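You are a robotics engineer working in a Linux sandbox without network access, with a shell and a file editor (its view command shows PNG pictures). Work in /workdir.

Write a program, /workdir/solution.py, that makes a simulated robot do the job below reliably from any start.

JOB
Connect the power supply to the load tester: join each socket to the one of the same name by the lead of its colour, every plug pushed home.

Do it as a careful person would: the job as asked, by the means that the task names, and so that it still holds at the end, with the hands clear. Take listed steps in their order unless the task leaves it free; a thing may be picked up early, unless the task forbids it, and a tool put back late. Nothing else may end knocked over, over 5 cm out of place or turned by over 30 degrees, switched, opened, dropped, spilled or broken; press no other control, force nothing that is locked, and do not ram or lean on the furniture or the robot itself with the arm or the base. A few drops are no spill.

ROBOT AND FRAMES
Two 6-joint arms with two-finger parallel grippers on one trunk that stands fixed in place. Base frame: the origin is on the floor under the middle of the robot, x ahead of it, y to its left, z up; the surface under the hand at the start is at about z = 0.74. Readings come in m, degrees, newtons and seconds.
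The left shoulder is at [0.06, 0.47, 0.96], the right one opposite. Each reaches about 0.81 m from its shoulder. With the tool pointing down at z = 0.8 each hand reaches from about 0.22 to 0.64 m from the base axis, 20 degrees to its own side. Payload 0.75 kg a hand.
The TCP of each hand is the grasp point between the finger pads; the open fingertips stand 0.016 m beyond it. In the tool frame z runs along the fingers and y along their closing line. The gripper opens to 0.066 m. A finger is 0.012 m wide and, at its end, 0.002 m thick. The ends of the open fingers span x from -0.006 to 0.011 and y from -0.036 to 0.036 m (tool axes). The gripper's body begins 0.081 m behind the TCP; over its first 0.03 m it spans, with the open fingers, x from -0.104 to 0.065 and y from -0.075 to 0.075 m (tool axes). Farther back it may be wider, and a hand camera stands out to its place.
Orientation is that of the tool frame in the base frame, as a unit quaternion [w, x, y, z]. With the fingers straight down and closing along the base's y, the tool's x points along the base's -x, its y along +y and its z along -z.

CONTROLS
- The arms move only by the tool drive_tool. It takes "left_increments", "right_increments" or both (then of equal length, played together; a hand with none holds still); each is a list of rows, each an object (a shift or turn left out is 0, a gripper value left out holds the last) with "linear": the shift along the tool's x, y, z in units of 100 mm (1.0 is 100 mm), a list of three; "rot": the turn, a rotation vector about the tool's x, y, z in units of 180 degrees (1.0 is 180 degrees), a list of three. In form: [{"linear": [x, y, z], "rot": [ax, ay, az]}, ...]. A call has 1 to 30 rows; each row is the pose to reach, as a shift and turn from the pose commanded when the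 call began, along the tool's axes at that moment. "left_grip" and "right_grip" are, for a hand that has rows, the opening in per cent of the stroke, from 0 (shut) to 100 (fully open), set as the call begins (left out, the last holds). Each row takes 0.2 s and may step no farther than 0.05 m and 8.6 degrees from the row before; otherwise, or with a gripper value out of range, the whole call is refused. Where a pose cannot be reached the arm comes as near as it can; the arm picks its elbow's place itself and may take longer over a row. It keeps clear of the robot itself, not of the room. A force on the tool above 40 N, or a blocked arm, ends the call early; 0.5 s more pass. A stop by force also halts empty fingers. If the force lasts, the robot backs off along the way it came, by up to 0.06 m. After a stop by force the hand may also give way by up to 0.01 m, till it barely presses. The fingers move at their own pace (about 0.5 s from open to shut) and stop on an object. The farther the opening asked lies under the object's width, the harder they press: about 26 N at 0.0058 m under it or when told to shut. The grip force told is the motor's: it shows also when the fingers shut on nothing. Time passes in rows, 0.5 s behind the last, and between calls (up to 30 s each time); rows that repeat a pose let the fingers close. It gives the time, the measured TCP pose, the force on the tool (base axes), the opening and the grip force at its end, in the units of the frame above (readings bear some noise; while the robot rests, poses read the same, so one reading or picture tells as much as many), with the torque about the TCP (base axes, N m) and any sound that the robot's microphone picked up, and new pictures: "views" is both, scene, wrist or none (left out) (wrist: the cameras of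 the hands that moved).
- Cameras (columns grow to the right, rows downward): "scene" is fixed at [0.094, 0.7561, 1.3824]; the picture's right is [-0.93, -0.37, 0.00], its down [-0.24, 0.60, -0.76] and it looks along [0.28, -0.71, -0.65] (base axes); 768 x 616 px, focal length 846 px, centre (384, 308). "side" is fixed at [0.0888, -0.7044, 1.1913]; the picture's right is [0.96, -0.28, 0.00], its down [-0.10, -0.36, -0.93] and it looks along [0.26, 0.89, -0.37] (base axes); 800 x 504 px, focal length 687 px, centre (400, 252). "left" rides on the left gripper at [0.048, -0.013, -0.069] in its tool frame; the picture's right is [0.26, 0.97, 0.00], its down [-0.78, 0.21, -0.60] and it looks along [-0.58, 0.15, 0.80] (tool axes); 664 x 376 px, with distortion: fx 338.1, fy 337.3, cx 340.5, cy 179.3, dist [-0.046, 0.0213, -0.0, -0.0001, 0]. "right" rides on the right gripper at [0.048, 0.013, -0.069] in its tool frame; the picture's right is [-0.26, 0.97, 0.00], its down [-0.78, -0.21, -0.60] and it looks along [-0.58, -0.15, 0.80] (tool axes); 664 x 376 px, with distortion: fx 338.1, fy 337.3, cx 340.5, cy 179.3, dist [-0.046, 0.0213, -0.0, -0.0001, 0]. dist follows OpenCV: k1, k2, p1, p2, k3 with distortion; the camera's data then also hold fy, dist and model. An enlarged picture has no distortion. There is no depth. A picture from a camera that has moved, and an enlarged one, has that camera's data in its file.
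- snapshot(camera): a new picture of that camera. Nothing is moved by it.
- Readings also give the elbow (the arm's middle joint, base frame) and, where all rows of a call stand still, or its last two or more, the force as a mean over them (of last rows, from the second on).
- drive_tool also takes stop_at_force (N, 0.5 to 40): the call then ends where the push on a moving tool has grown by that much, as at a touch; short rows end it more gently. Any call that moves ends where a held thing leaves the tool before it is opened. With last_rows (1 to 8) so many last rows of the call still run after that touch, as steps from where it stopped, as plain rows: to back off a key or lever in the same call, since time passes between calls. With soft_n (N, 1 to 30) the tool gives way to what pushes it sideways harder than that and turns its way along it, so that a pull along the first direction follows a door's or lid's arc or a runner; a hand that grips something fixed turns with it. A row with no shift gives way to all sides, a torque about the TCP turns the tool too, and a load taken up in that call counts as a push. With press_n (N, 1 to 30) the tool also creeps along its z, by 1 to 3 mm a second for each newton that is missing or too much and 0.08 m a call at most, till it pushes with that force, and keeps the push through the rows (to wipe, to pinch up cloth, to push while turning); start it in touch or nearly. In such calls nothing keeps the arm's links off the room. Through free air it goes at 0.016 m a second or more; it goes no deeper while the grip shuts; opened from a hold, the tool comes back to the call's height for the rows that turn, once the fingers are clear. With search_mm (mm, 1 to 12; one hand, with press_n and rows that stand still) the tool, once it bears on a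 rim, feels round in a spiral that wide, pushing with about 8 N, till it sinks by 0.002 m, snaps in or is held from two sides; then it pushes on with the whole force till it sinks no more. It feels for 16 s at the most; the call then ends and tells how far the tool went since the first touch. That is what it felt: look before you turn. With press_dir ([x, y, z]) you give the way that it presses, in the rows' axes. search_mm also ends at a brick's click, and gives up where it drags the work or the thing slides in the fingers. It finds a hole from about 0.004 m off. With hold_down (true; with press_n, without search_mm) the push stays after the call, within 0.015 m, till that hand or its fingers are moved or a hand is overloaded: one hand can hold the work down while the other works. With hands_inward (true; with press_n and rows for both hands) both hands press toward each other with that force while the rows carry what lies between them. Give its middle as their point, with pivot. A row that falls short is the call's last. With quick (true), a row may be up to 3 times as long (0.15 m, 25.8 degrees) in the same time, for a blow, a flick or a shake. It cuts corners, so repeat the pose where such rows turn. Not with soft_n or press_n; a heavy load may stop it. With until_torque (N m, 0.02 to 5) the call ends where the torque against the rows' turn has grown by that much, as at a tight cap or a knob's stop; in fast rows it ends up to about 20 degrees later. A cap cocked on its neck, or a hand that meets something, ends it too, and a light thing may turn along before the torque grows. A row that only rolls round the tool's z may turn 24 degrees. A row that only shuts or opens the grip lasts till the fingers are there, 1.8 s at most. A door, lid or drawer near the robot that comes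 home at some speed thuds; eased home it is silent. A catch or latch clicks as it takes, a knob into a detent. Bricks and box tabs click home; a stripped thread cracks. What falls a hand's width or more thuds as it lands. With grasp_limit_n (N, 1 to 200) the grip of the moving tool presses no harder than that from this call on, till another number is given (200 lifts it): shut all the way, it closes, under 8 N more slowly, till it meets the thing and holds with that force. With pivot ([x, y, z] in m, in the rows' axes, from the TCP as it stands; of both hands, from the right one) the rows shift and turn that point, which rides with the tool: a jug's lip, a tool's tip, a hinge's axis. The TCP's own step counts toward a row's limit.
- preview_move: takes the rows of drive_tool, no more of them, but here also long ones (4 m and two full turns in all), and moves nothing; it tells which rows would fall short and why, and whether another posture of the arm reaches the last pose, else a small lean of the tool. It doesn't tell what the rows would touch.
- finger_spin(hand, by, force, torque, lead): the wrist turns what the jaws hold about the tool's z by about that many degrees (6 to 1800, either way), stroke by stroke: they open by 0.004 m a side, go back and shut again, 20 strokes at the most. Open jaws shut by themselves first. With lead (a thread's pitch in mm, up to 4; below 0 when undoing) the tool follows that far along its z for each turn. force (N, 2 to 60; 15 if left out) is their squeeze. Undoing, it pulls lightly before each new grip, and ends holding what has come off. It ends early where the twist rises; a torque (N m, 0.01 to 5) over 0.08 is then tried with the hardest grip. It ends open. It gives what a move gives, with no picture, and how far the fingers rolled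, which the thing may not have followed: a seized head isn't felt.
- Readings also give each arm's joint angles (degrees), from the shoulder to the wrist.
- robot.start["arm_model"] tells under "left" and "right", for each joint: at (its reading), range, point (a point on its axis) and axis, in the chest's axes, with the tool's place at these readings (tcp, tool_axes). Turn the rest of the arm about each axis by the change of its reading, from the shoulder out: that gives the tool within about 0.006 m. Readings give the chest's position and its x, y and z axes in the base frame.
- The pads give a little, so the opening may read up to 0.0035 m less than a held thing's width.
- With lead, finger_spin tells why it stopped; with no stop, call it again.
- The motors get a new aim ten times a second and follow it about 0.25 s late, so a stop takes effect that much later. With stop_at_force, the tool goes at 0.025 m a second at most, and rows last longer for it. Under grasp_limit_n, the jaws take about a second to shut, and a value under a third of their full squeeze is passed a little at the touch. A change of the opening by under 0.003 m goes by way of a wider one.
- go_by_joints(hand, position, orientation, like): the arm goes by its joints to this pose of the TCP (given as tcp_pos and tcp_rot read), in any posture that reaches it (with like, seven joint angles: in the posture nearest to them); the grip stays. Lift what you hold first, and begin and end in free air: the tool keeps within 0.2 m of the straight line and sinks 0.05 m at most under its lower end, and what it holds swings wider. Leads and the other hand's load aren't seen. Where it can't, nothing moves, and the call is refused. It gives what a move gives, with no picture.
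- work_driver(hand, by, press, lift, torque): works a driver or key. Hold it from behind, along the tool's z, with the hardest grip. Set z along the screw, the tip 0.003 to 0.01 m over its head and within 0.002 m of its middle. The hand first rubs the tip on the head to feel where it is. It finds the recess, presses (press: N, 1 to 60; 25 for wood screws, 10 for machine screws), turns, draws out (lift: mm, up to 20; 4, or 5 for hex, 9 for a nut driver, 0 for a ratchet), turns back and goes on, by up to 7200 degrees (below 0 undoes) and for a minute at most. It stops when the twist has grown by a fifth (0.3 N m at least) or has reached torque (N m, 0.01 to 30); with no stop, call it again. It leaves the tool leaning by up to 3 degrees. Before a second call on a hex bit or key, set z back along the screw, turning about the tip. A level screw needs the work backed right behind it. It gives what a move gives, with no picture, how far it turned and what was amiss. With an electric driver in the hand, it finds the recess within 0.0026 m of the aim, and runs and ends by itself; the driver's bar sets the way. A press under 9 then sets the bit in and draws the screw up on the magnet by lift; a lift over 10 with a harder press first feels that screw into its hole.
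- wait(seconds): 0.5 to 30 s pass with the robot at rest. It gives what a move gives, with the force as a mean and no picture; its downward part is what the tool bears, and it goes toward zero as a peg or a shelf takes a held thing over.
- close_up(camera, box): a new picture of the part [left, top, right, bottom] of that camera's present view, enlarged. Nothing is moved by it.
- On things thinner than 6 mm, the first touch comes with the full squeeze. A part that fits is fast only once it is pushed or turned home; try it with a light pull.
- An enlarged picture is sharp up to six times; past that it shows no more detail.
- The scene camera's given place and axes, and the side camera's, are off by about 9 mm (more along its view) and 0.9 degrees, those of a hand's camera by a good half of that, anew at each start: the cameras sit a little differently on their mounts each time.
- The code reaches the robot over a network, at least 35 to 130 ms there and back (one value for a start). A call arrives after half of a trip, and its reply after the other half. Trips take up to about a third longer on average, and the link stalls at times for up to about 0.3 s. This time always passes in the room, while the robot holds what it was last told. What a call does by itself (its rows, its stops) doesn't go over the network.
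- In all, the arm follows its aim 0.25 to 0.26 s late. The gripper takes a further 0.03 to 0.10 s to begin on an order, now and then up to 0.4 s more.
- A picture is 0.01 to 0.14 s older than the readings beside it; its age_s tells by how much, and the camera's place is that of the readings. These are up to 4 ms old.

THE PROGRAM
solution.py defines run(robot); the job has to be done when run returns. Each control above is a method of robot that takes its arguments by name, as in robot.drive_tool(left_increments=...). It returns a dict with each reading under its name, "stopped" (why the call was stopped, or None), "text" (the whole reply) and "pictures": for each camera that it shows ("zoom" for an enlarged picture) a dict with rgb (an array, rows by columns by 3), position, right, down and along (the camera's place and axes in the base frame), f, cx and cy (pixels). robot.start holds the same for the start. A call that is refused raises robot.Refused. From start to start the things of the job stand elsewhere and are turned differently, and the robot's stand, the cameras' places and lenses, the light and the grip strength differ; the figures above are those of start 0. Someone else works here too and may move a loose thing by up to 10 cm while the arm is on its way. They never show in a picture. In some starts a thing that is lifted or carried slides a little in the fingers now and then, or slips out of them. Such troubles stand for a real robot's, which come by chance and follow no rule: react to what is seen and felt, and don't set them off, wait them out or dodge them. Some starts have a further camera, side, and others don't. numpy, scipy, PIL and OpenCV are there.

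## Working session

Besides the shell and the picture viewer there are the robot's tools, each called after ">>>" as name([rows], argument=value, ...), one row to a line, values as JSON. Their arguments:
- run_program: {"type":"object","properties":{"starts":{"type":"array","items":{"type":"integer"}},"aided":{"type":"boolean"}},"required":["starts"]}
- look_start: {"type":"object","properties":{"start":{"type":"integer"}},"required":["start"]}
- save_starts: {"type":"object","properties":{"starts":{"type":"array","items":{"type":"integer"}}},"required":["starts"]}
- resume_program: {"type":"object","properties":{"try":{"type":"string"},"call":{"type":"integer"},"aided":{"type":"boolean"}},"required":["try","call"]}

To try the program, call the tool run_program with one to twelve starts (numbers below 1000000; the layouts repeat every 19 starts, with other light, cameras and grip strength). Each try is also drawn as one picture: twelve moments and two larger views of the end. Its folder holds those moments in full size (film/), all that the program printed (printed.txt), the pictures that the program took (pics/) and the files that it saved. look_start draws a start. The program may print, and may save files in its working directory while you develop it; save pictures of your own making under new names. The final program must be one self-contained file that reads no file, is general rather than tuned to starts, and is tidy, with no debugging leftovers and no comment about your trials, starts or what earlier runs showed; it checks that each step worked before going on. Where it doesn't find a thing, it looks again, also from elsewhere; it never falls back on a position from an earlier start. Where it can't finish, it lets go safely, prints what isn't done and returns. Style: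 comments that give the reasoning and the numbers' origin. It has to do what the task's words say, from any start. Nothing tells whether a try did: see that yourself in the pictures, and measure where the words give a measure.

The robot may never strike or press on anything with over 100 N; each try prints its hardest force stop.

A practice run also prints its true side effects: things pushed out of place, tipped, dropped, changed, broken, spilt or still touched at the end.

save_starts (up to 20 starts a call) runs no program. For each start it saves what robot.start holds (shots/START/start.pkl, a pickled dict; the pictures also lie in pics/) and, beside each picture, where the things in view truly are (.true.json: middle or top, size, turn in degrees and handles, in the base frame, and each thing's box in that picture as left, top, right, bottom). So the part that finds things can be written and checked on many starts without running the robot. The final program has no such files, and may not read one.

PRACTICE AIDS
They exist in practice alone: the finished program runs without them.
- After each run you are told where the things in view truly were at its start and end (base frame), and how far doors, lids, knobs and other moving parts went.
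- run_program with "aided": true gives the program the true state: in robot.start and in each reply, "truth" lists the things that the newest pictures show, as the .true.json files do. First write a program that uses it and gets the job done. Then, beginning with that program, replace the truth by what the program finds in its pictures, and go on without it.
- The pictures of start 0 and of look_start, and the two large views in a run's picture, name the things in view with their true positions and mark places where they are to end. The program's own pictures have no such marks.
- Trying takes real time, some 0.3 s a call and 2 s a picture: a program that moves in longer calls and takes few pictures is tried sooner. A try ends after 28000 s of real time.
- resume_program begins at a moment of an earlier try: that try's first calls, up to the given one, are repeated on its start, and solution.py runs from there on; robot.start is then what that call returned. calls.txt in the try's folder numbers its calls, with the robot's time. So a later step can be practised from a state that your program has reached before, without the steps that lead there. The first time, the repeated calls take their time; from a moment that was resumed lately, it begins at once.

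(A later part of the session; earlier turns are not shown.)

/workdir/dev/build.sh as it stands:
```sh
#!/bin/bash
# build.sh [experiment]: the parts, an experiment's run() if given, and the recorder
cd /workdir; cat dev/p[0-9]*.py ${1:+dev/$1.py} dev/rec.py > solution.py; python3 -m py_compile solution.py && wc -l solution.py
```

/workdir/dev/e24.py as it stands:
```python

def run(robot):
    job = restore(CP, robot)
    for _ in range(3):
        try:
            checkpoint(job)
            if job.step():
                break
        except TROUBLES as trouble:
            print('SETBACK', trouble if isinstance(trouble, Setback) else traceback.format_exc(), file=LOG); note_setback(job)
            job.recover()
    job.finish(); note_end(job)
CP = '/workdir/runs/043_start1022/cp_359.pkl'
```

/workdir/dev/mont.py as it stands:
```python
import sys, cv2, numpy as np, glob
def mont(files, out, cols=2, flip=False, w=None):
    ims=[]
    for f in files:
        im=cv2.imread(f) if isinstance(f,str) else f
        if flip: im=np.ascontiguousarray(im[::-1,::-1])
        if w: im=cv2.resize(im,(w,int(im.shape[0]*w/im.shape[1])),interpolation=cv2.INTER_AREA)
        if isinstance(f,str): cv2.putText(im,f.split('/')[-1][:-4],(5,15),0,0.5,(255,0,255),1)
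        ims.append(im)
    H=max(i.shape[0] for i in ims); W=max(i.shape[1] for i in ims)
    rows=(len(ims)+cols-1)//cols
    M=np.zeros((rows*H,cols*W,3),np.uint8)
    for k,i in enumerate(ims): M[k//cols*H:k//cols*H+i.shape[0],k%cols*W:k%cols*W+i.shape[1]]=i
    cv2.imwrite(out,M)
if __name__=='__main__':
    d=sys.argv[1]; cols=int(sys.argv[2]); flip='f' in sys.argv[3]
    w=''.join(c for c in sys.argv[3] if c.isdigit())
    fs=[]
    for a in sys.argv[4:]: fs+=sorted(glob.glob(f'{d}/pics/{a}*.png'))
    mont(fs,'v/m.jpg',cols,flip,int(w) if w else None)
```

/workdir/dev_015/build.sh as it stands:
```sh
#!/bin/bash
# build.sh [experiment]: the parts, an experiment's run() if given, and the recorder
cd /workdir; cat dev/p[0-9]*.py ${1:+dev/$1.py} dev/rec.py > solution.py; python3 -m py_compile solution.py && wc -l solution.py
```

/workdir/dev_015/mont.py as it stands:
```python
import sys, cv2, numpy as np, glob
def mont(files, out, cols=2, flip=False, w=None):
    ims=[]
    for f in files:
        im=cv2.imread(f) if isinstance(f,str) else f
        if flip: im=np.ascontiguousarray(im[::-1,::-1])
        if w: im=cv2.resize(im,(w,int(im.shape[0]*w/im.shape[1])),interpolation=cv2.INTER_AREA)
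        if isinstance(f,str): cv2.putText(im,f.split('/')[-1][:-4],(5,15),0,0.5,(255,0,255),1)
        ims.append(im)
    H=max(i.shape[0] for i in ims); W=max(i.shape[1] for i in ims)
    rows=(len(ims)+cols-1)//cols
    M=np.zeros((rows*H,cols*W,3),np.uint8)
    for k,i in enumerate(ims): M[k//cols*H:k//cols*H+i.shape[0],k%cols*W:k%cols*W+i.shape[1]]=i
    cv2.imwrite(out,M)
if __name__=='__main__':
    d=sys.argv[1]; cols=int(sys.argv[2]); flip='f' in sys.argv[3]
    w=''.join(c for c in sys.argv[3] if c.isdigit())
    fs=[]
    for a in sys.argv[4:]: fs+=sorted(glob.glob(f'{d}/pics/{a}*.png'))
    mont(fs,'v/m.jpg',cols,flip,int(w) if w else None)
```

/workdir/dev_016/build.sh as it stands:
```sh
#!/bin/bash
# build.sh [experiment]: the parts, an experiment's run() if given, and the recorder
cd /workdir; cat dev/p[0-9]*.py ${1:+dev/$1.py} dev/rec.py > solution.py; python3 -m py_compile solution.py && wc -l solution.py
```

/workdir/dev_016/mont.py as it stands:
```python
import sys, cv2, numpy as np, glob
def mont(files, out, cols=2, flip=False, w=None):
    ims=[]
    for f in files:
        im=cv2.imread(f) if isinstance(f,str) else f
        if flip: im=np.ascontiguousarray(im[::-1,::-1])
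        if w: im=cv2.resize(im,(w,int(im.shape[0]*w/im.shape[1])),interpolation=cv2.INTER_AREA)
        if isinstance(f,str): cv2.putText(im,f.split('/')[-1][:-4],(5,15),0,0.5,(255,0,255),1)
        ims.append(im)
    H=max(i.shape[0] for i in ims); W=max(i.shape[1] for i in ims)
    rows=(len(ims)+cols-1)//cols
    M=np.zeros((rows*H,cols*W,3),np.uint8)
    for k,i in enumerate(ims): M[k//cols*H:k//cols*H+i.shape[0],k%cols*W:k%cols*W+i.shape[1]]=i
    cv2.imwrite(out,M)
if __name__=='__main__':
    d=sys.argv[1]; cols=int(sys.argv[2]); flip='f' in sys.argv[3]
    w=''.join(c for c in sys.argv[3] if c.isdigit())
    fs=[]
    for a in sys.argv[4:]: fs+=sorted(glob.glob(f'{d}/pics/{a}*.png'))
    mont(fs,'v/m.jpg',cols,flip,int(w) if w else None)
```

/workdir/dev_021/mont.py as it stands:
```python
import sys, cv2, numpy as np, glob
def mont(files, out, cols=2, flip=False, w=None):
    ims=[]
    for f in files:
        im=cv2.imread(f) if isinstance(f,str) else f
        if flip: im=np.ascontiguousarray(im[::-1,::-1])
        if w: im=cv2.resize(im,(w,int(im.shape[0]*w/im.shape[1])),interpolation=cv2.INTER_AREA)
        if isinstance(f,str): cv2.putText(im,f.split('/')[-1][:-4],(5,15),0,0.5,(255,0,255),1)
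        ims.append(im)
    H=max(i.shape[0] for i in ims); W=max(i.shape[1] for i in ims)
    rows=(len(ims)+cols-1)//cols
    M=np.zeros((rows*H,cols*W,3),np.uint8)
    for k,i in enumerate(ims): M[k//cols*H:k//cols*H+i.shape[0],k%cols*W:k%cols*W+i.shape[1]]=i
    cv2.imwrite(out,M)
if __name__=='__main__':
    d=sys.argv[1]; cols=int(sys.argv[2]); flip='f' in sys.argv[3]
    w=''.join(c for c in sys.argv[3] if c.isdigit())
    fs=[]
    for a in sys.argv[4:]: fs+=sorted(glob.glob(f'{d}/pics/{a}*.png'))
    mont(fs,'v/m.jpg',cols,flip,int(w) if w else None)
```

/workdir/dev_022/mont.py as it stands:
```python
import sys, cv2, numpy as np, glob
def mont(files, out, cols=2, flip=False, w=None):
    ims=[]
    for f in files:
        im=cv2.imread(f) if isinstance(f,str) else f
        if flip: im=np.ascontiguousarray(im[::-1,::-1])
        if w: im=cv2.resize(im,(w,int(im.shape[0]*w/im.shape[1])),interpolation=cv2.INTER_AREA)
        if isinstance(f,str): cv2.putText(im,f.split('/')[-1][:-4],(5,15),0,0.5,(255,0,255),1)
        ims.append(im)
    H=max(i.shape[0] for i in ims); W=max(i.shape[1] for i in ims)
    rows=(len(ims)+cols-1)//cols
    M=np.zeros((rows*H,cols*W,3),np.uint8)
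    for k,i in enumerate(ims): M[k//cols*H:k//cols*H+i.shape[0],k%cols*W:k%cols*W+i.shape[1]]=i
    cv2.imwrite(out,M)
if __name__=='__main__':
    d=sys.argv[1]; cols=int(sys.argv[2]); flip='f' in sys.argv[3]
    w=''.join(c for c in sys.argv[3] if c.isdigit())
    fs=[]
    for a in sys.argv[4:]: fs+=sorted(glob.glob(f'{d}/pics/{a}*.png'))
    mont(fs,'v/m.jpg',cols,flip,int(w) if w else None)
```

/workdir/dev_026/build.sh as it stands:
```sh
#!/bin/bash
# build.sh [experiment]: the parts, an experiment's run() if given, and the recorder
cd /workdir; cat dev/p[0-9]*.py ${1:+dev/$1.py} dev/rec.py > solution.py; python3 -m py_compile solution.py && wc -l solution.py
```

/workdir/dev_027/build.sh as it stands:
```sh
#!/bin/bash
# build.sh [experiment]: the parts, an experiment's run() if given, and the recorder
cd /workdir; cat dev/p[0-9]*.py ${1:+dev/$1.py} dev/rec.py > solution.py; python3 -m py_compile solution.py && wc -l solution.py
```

View /workdir/runs/046_start5029/film.png

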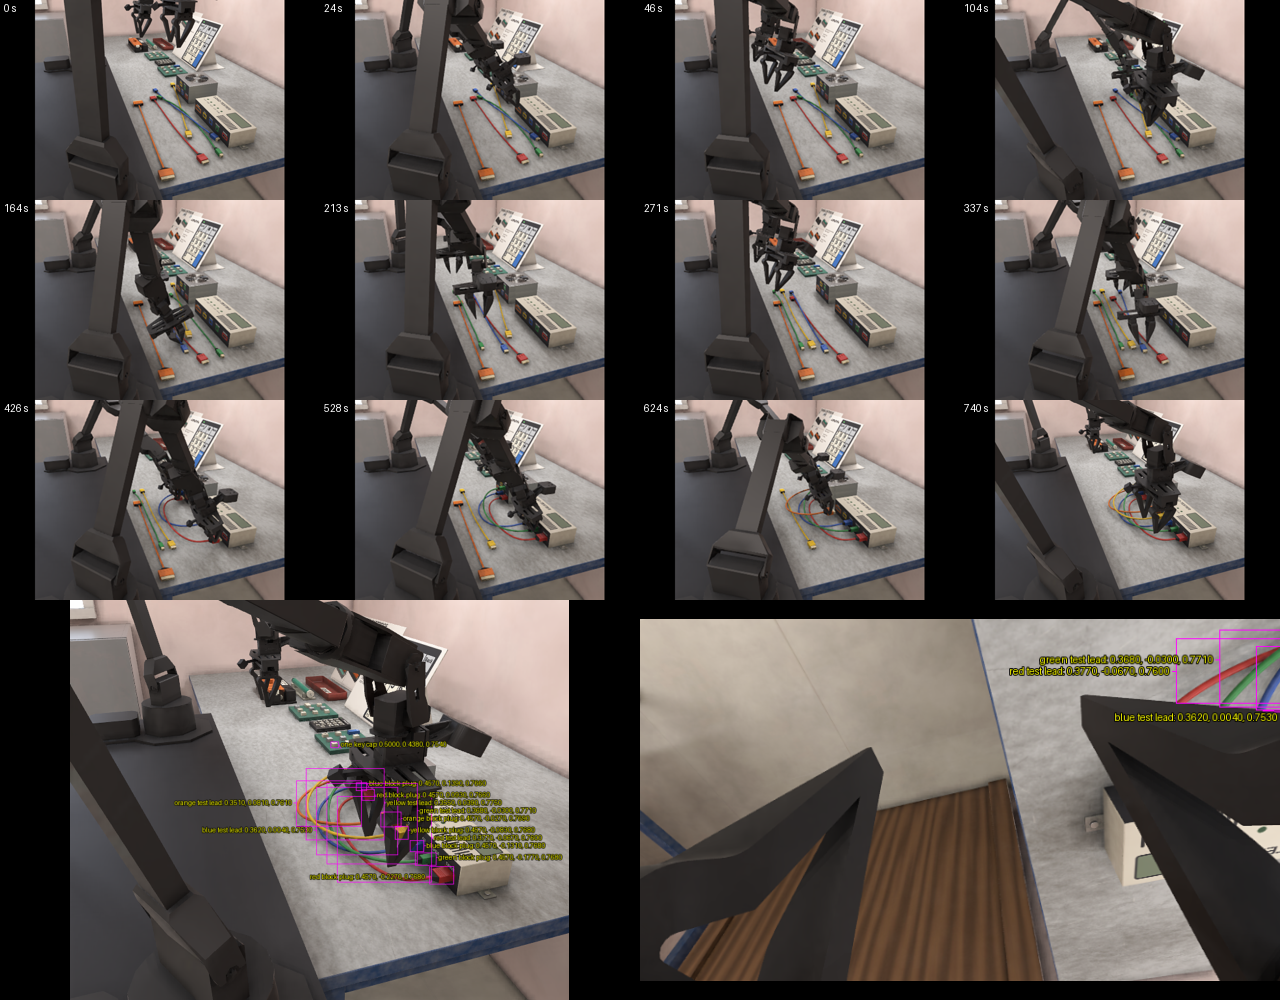

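```bash
cd /workdir && python3 - <<'EOF'
import sys,glob; sys.path.insert(0,'dev')
from mont import mont
fs=[]
for s in (5029,5026,5018):
    a=sorted(glob.glob(f'runs/046_start{s}/pics/*.png'))
    fs+=[f for f in a if 'left' in f][-2:-1]+[f for f in a if 'right' in f][-2:-1]
mont(fs,'v/m.jpg',2,True)
EOF
sed -i 's/range(3)/range(7)/' dev/e24.py
```

```text
(no output)
```

View /workdir/v/m.jpg

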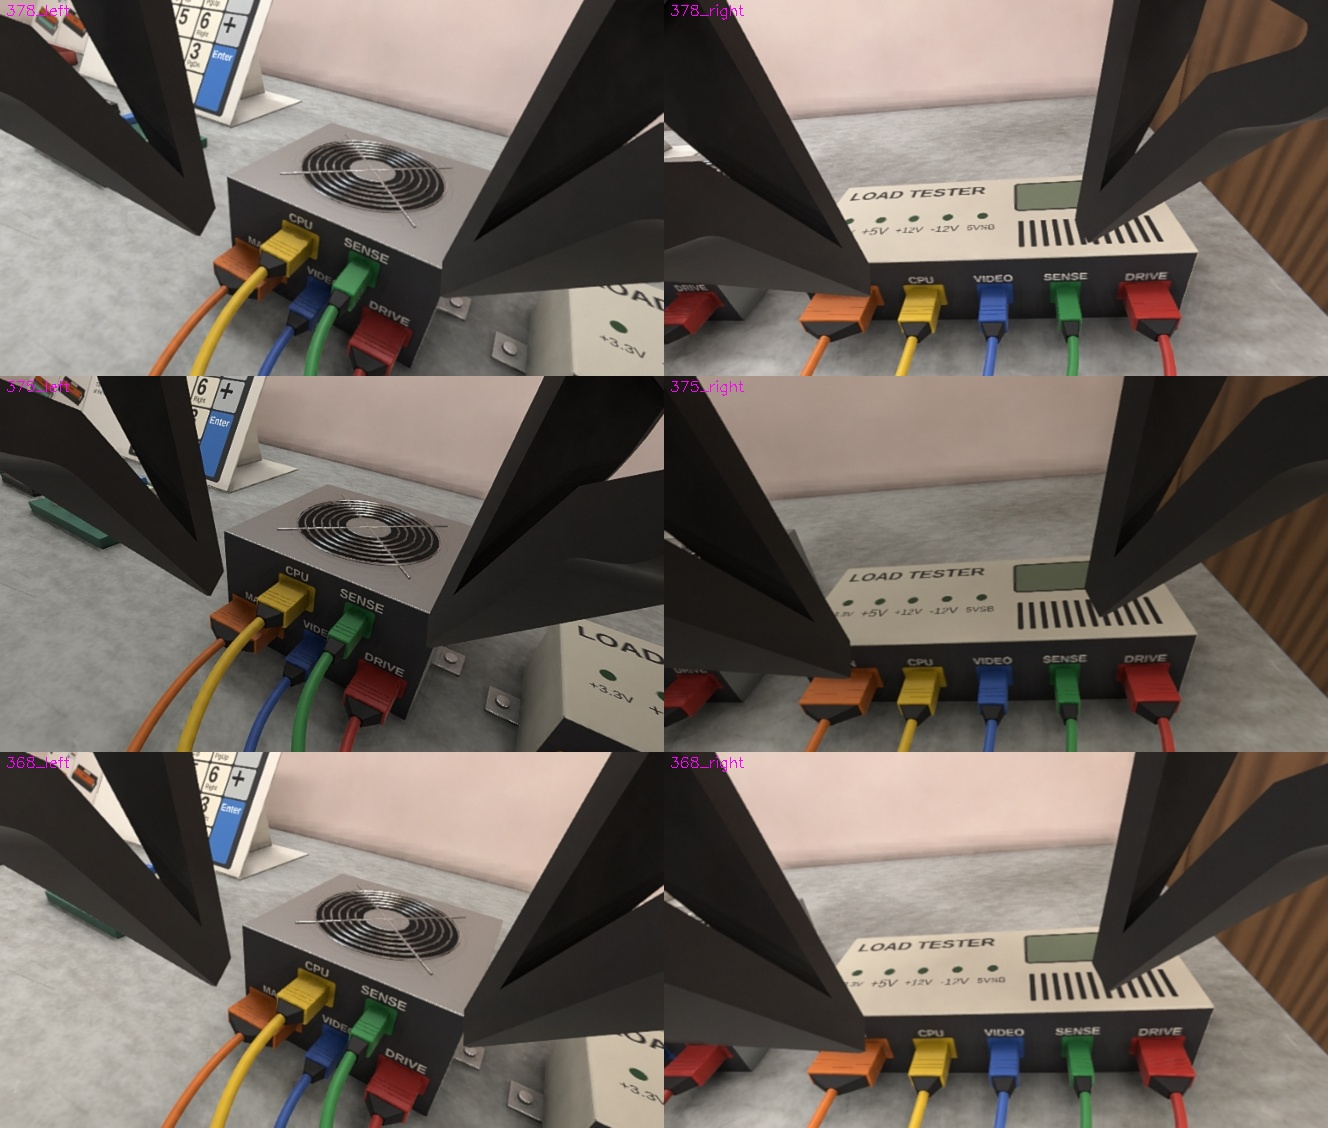

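```bash
cd /workdir && cmp solution.py dev_027/final.py && bash dev/build.sh e24
```

```text
2538 solution.py
```

>>> resume_program(try="043_start1022", call=359, aided=true)

```text
start 1022: the program ran to its end; ended at 1106 s after 123 calls; force stops 0; side effects: none; picture: runs/047_start1022/film.png
truly, at the start (base frame, m): orange test lead middle [0.228, 0.118, 0.744]; orange block plug middle [0.234, 0.339, 0.746], turned -2.0 degrees; orange block plug middle [0.222, -0.103, 0.746], turned 178.0 degrees; blue test lead middle [0.321, 0.217, 0.744]; blue block plug middle [0.332, 0.438, 0.746], turned -4.0 degrees; blue block plug middle [0.316, -0.004, 0.746], turned -179.0 degrees; red test lead middle [0.305, 0.077, 0.744]; red block plug middle [0.321, 0.297, 0.752], turned -6.0 degrees; red block plug middle [0.293, -0.144, 0.746], turned 176.0 degrees; yellow test lead middle [0.428, 0.144, 0.746]; yellow block plug middle [0.458, 0.361, 0.746], turned -2.0 degrees; yellow block plug middle [0.363, -0.066, 0.747], turned 157.0 degrees; green test lead middle [0.413, 0.084, 0.744]; green block plug middle [0.391, 0.304, 0.746], turned 4.0 degrees; green block plug middle [0.428, -0.136, 0.746], turned -178.0 degrees; five key cap middle [0.542, 0.588, 0.754], turned -90.0 degrees
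truly, at the end (base frame, m): orange test lead middle [0.351, 0.232, 0.759]; orange block plug middle [0.457, 0.341, 0.766], turned -90.0 degrees; orange block plug middle [0.457, 0.123, 0.768], turned -90.0 degrees; blue test lead middle [0.362, 0.155, 0.754]; blue block plug middle [0.457, 0.289, 0.766], turned -90.0 degrees; blue block plug middle [0.457, 0.019, 0.769], turned -90.0 degrees; red test lead middle [0.378, 0.083, 0.755]; red block plug middle [0.457, 0.243, 0.766], turned -90.0 degrees; red block plug middle [0.457, -0.077, 0.768], turned -91.0 degrees; yellow test lead middle [0.356, 0.189, 0.773]; yellow block plug middle [0.457, 0.309, 0.802], turned -90.0 degrees; yellow block plug middle [0.457, 0.067, 0.769], turned -90.0 degrees; green test lead middle [0.369, 0.12, 0.768]; green block plug middle [0.457, 0.265, 0.802], turned -89.0 degrees; green block plug middle [0.457, -0.027, 0.768], turned -91.0 degrees; key drying rack middle [0.546, 0.63, 0.746], turned -90.0 degrees
All ten plugs are home.
y+@3 UNHOOK35 !16 y+@20 !30 y+@38 UNHOOK32 !51 y+>@55 y+@73 t 1106.4
```

```bash
cd /workdir && cp dev_027/final.py solution.py && python3 -m py_compile solution.py && md5sum solution.py dev_027/final.py $(ls runs/046_start5016/*.py 2>/dev/null); grep -c "LOG\|STORY\|# dev\|open(\|truth" solution.py
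```

```text
761e20b40791646947298e0a6bb02a90  solution.py
761e20b40791646947298e0a6bb02a90  dev_027/final.py
761e20b40791646947298e0a6bb02a90  runs/046_start5016/solution.py
0
```

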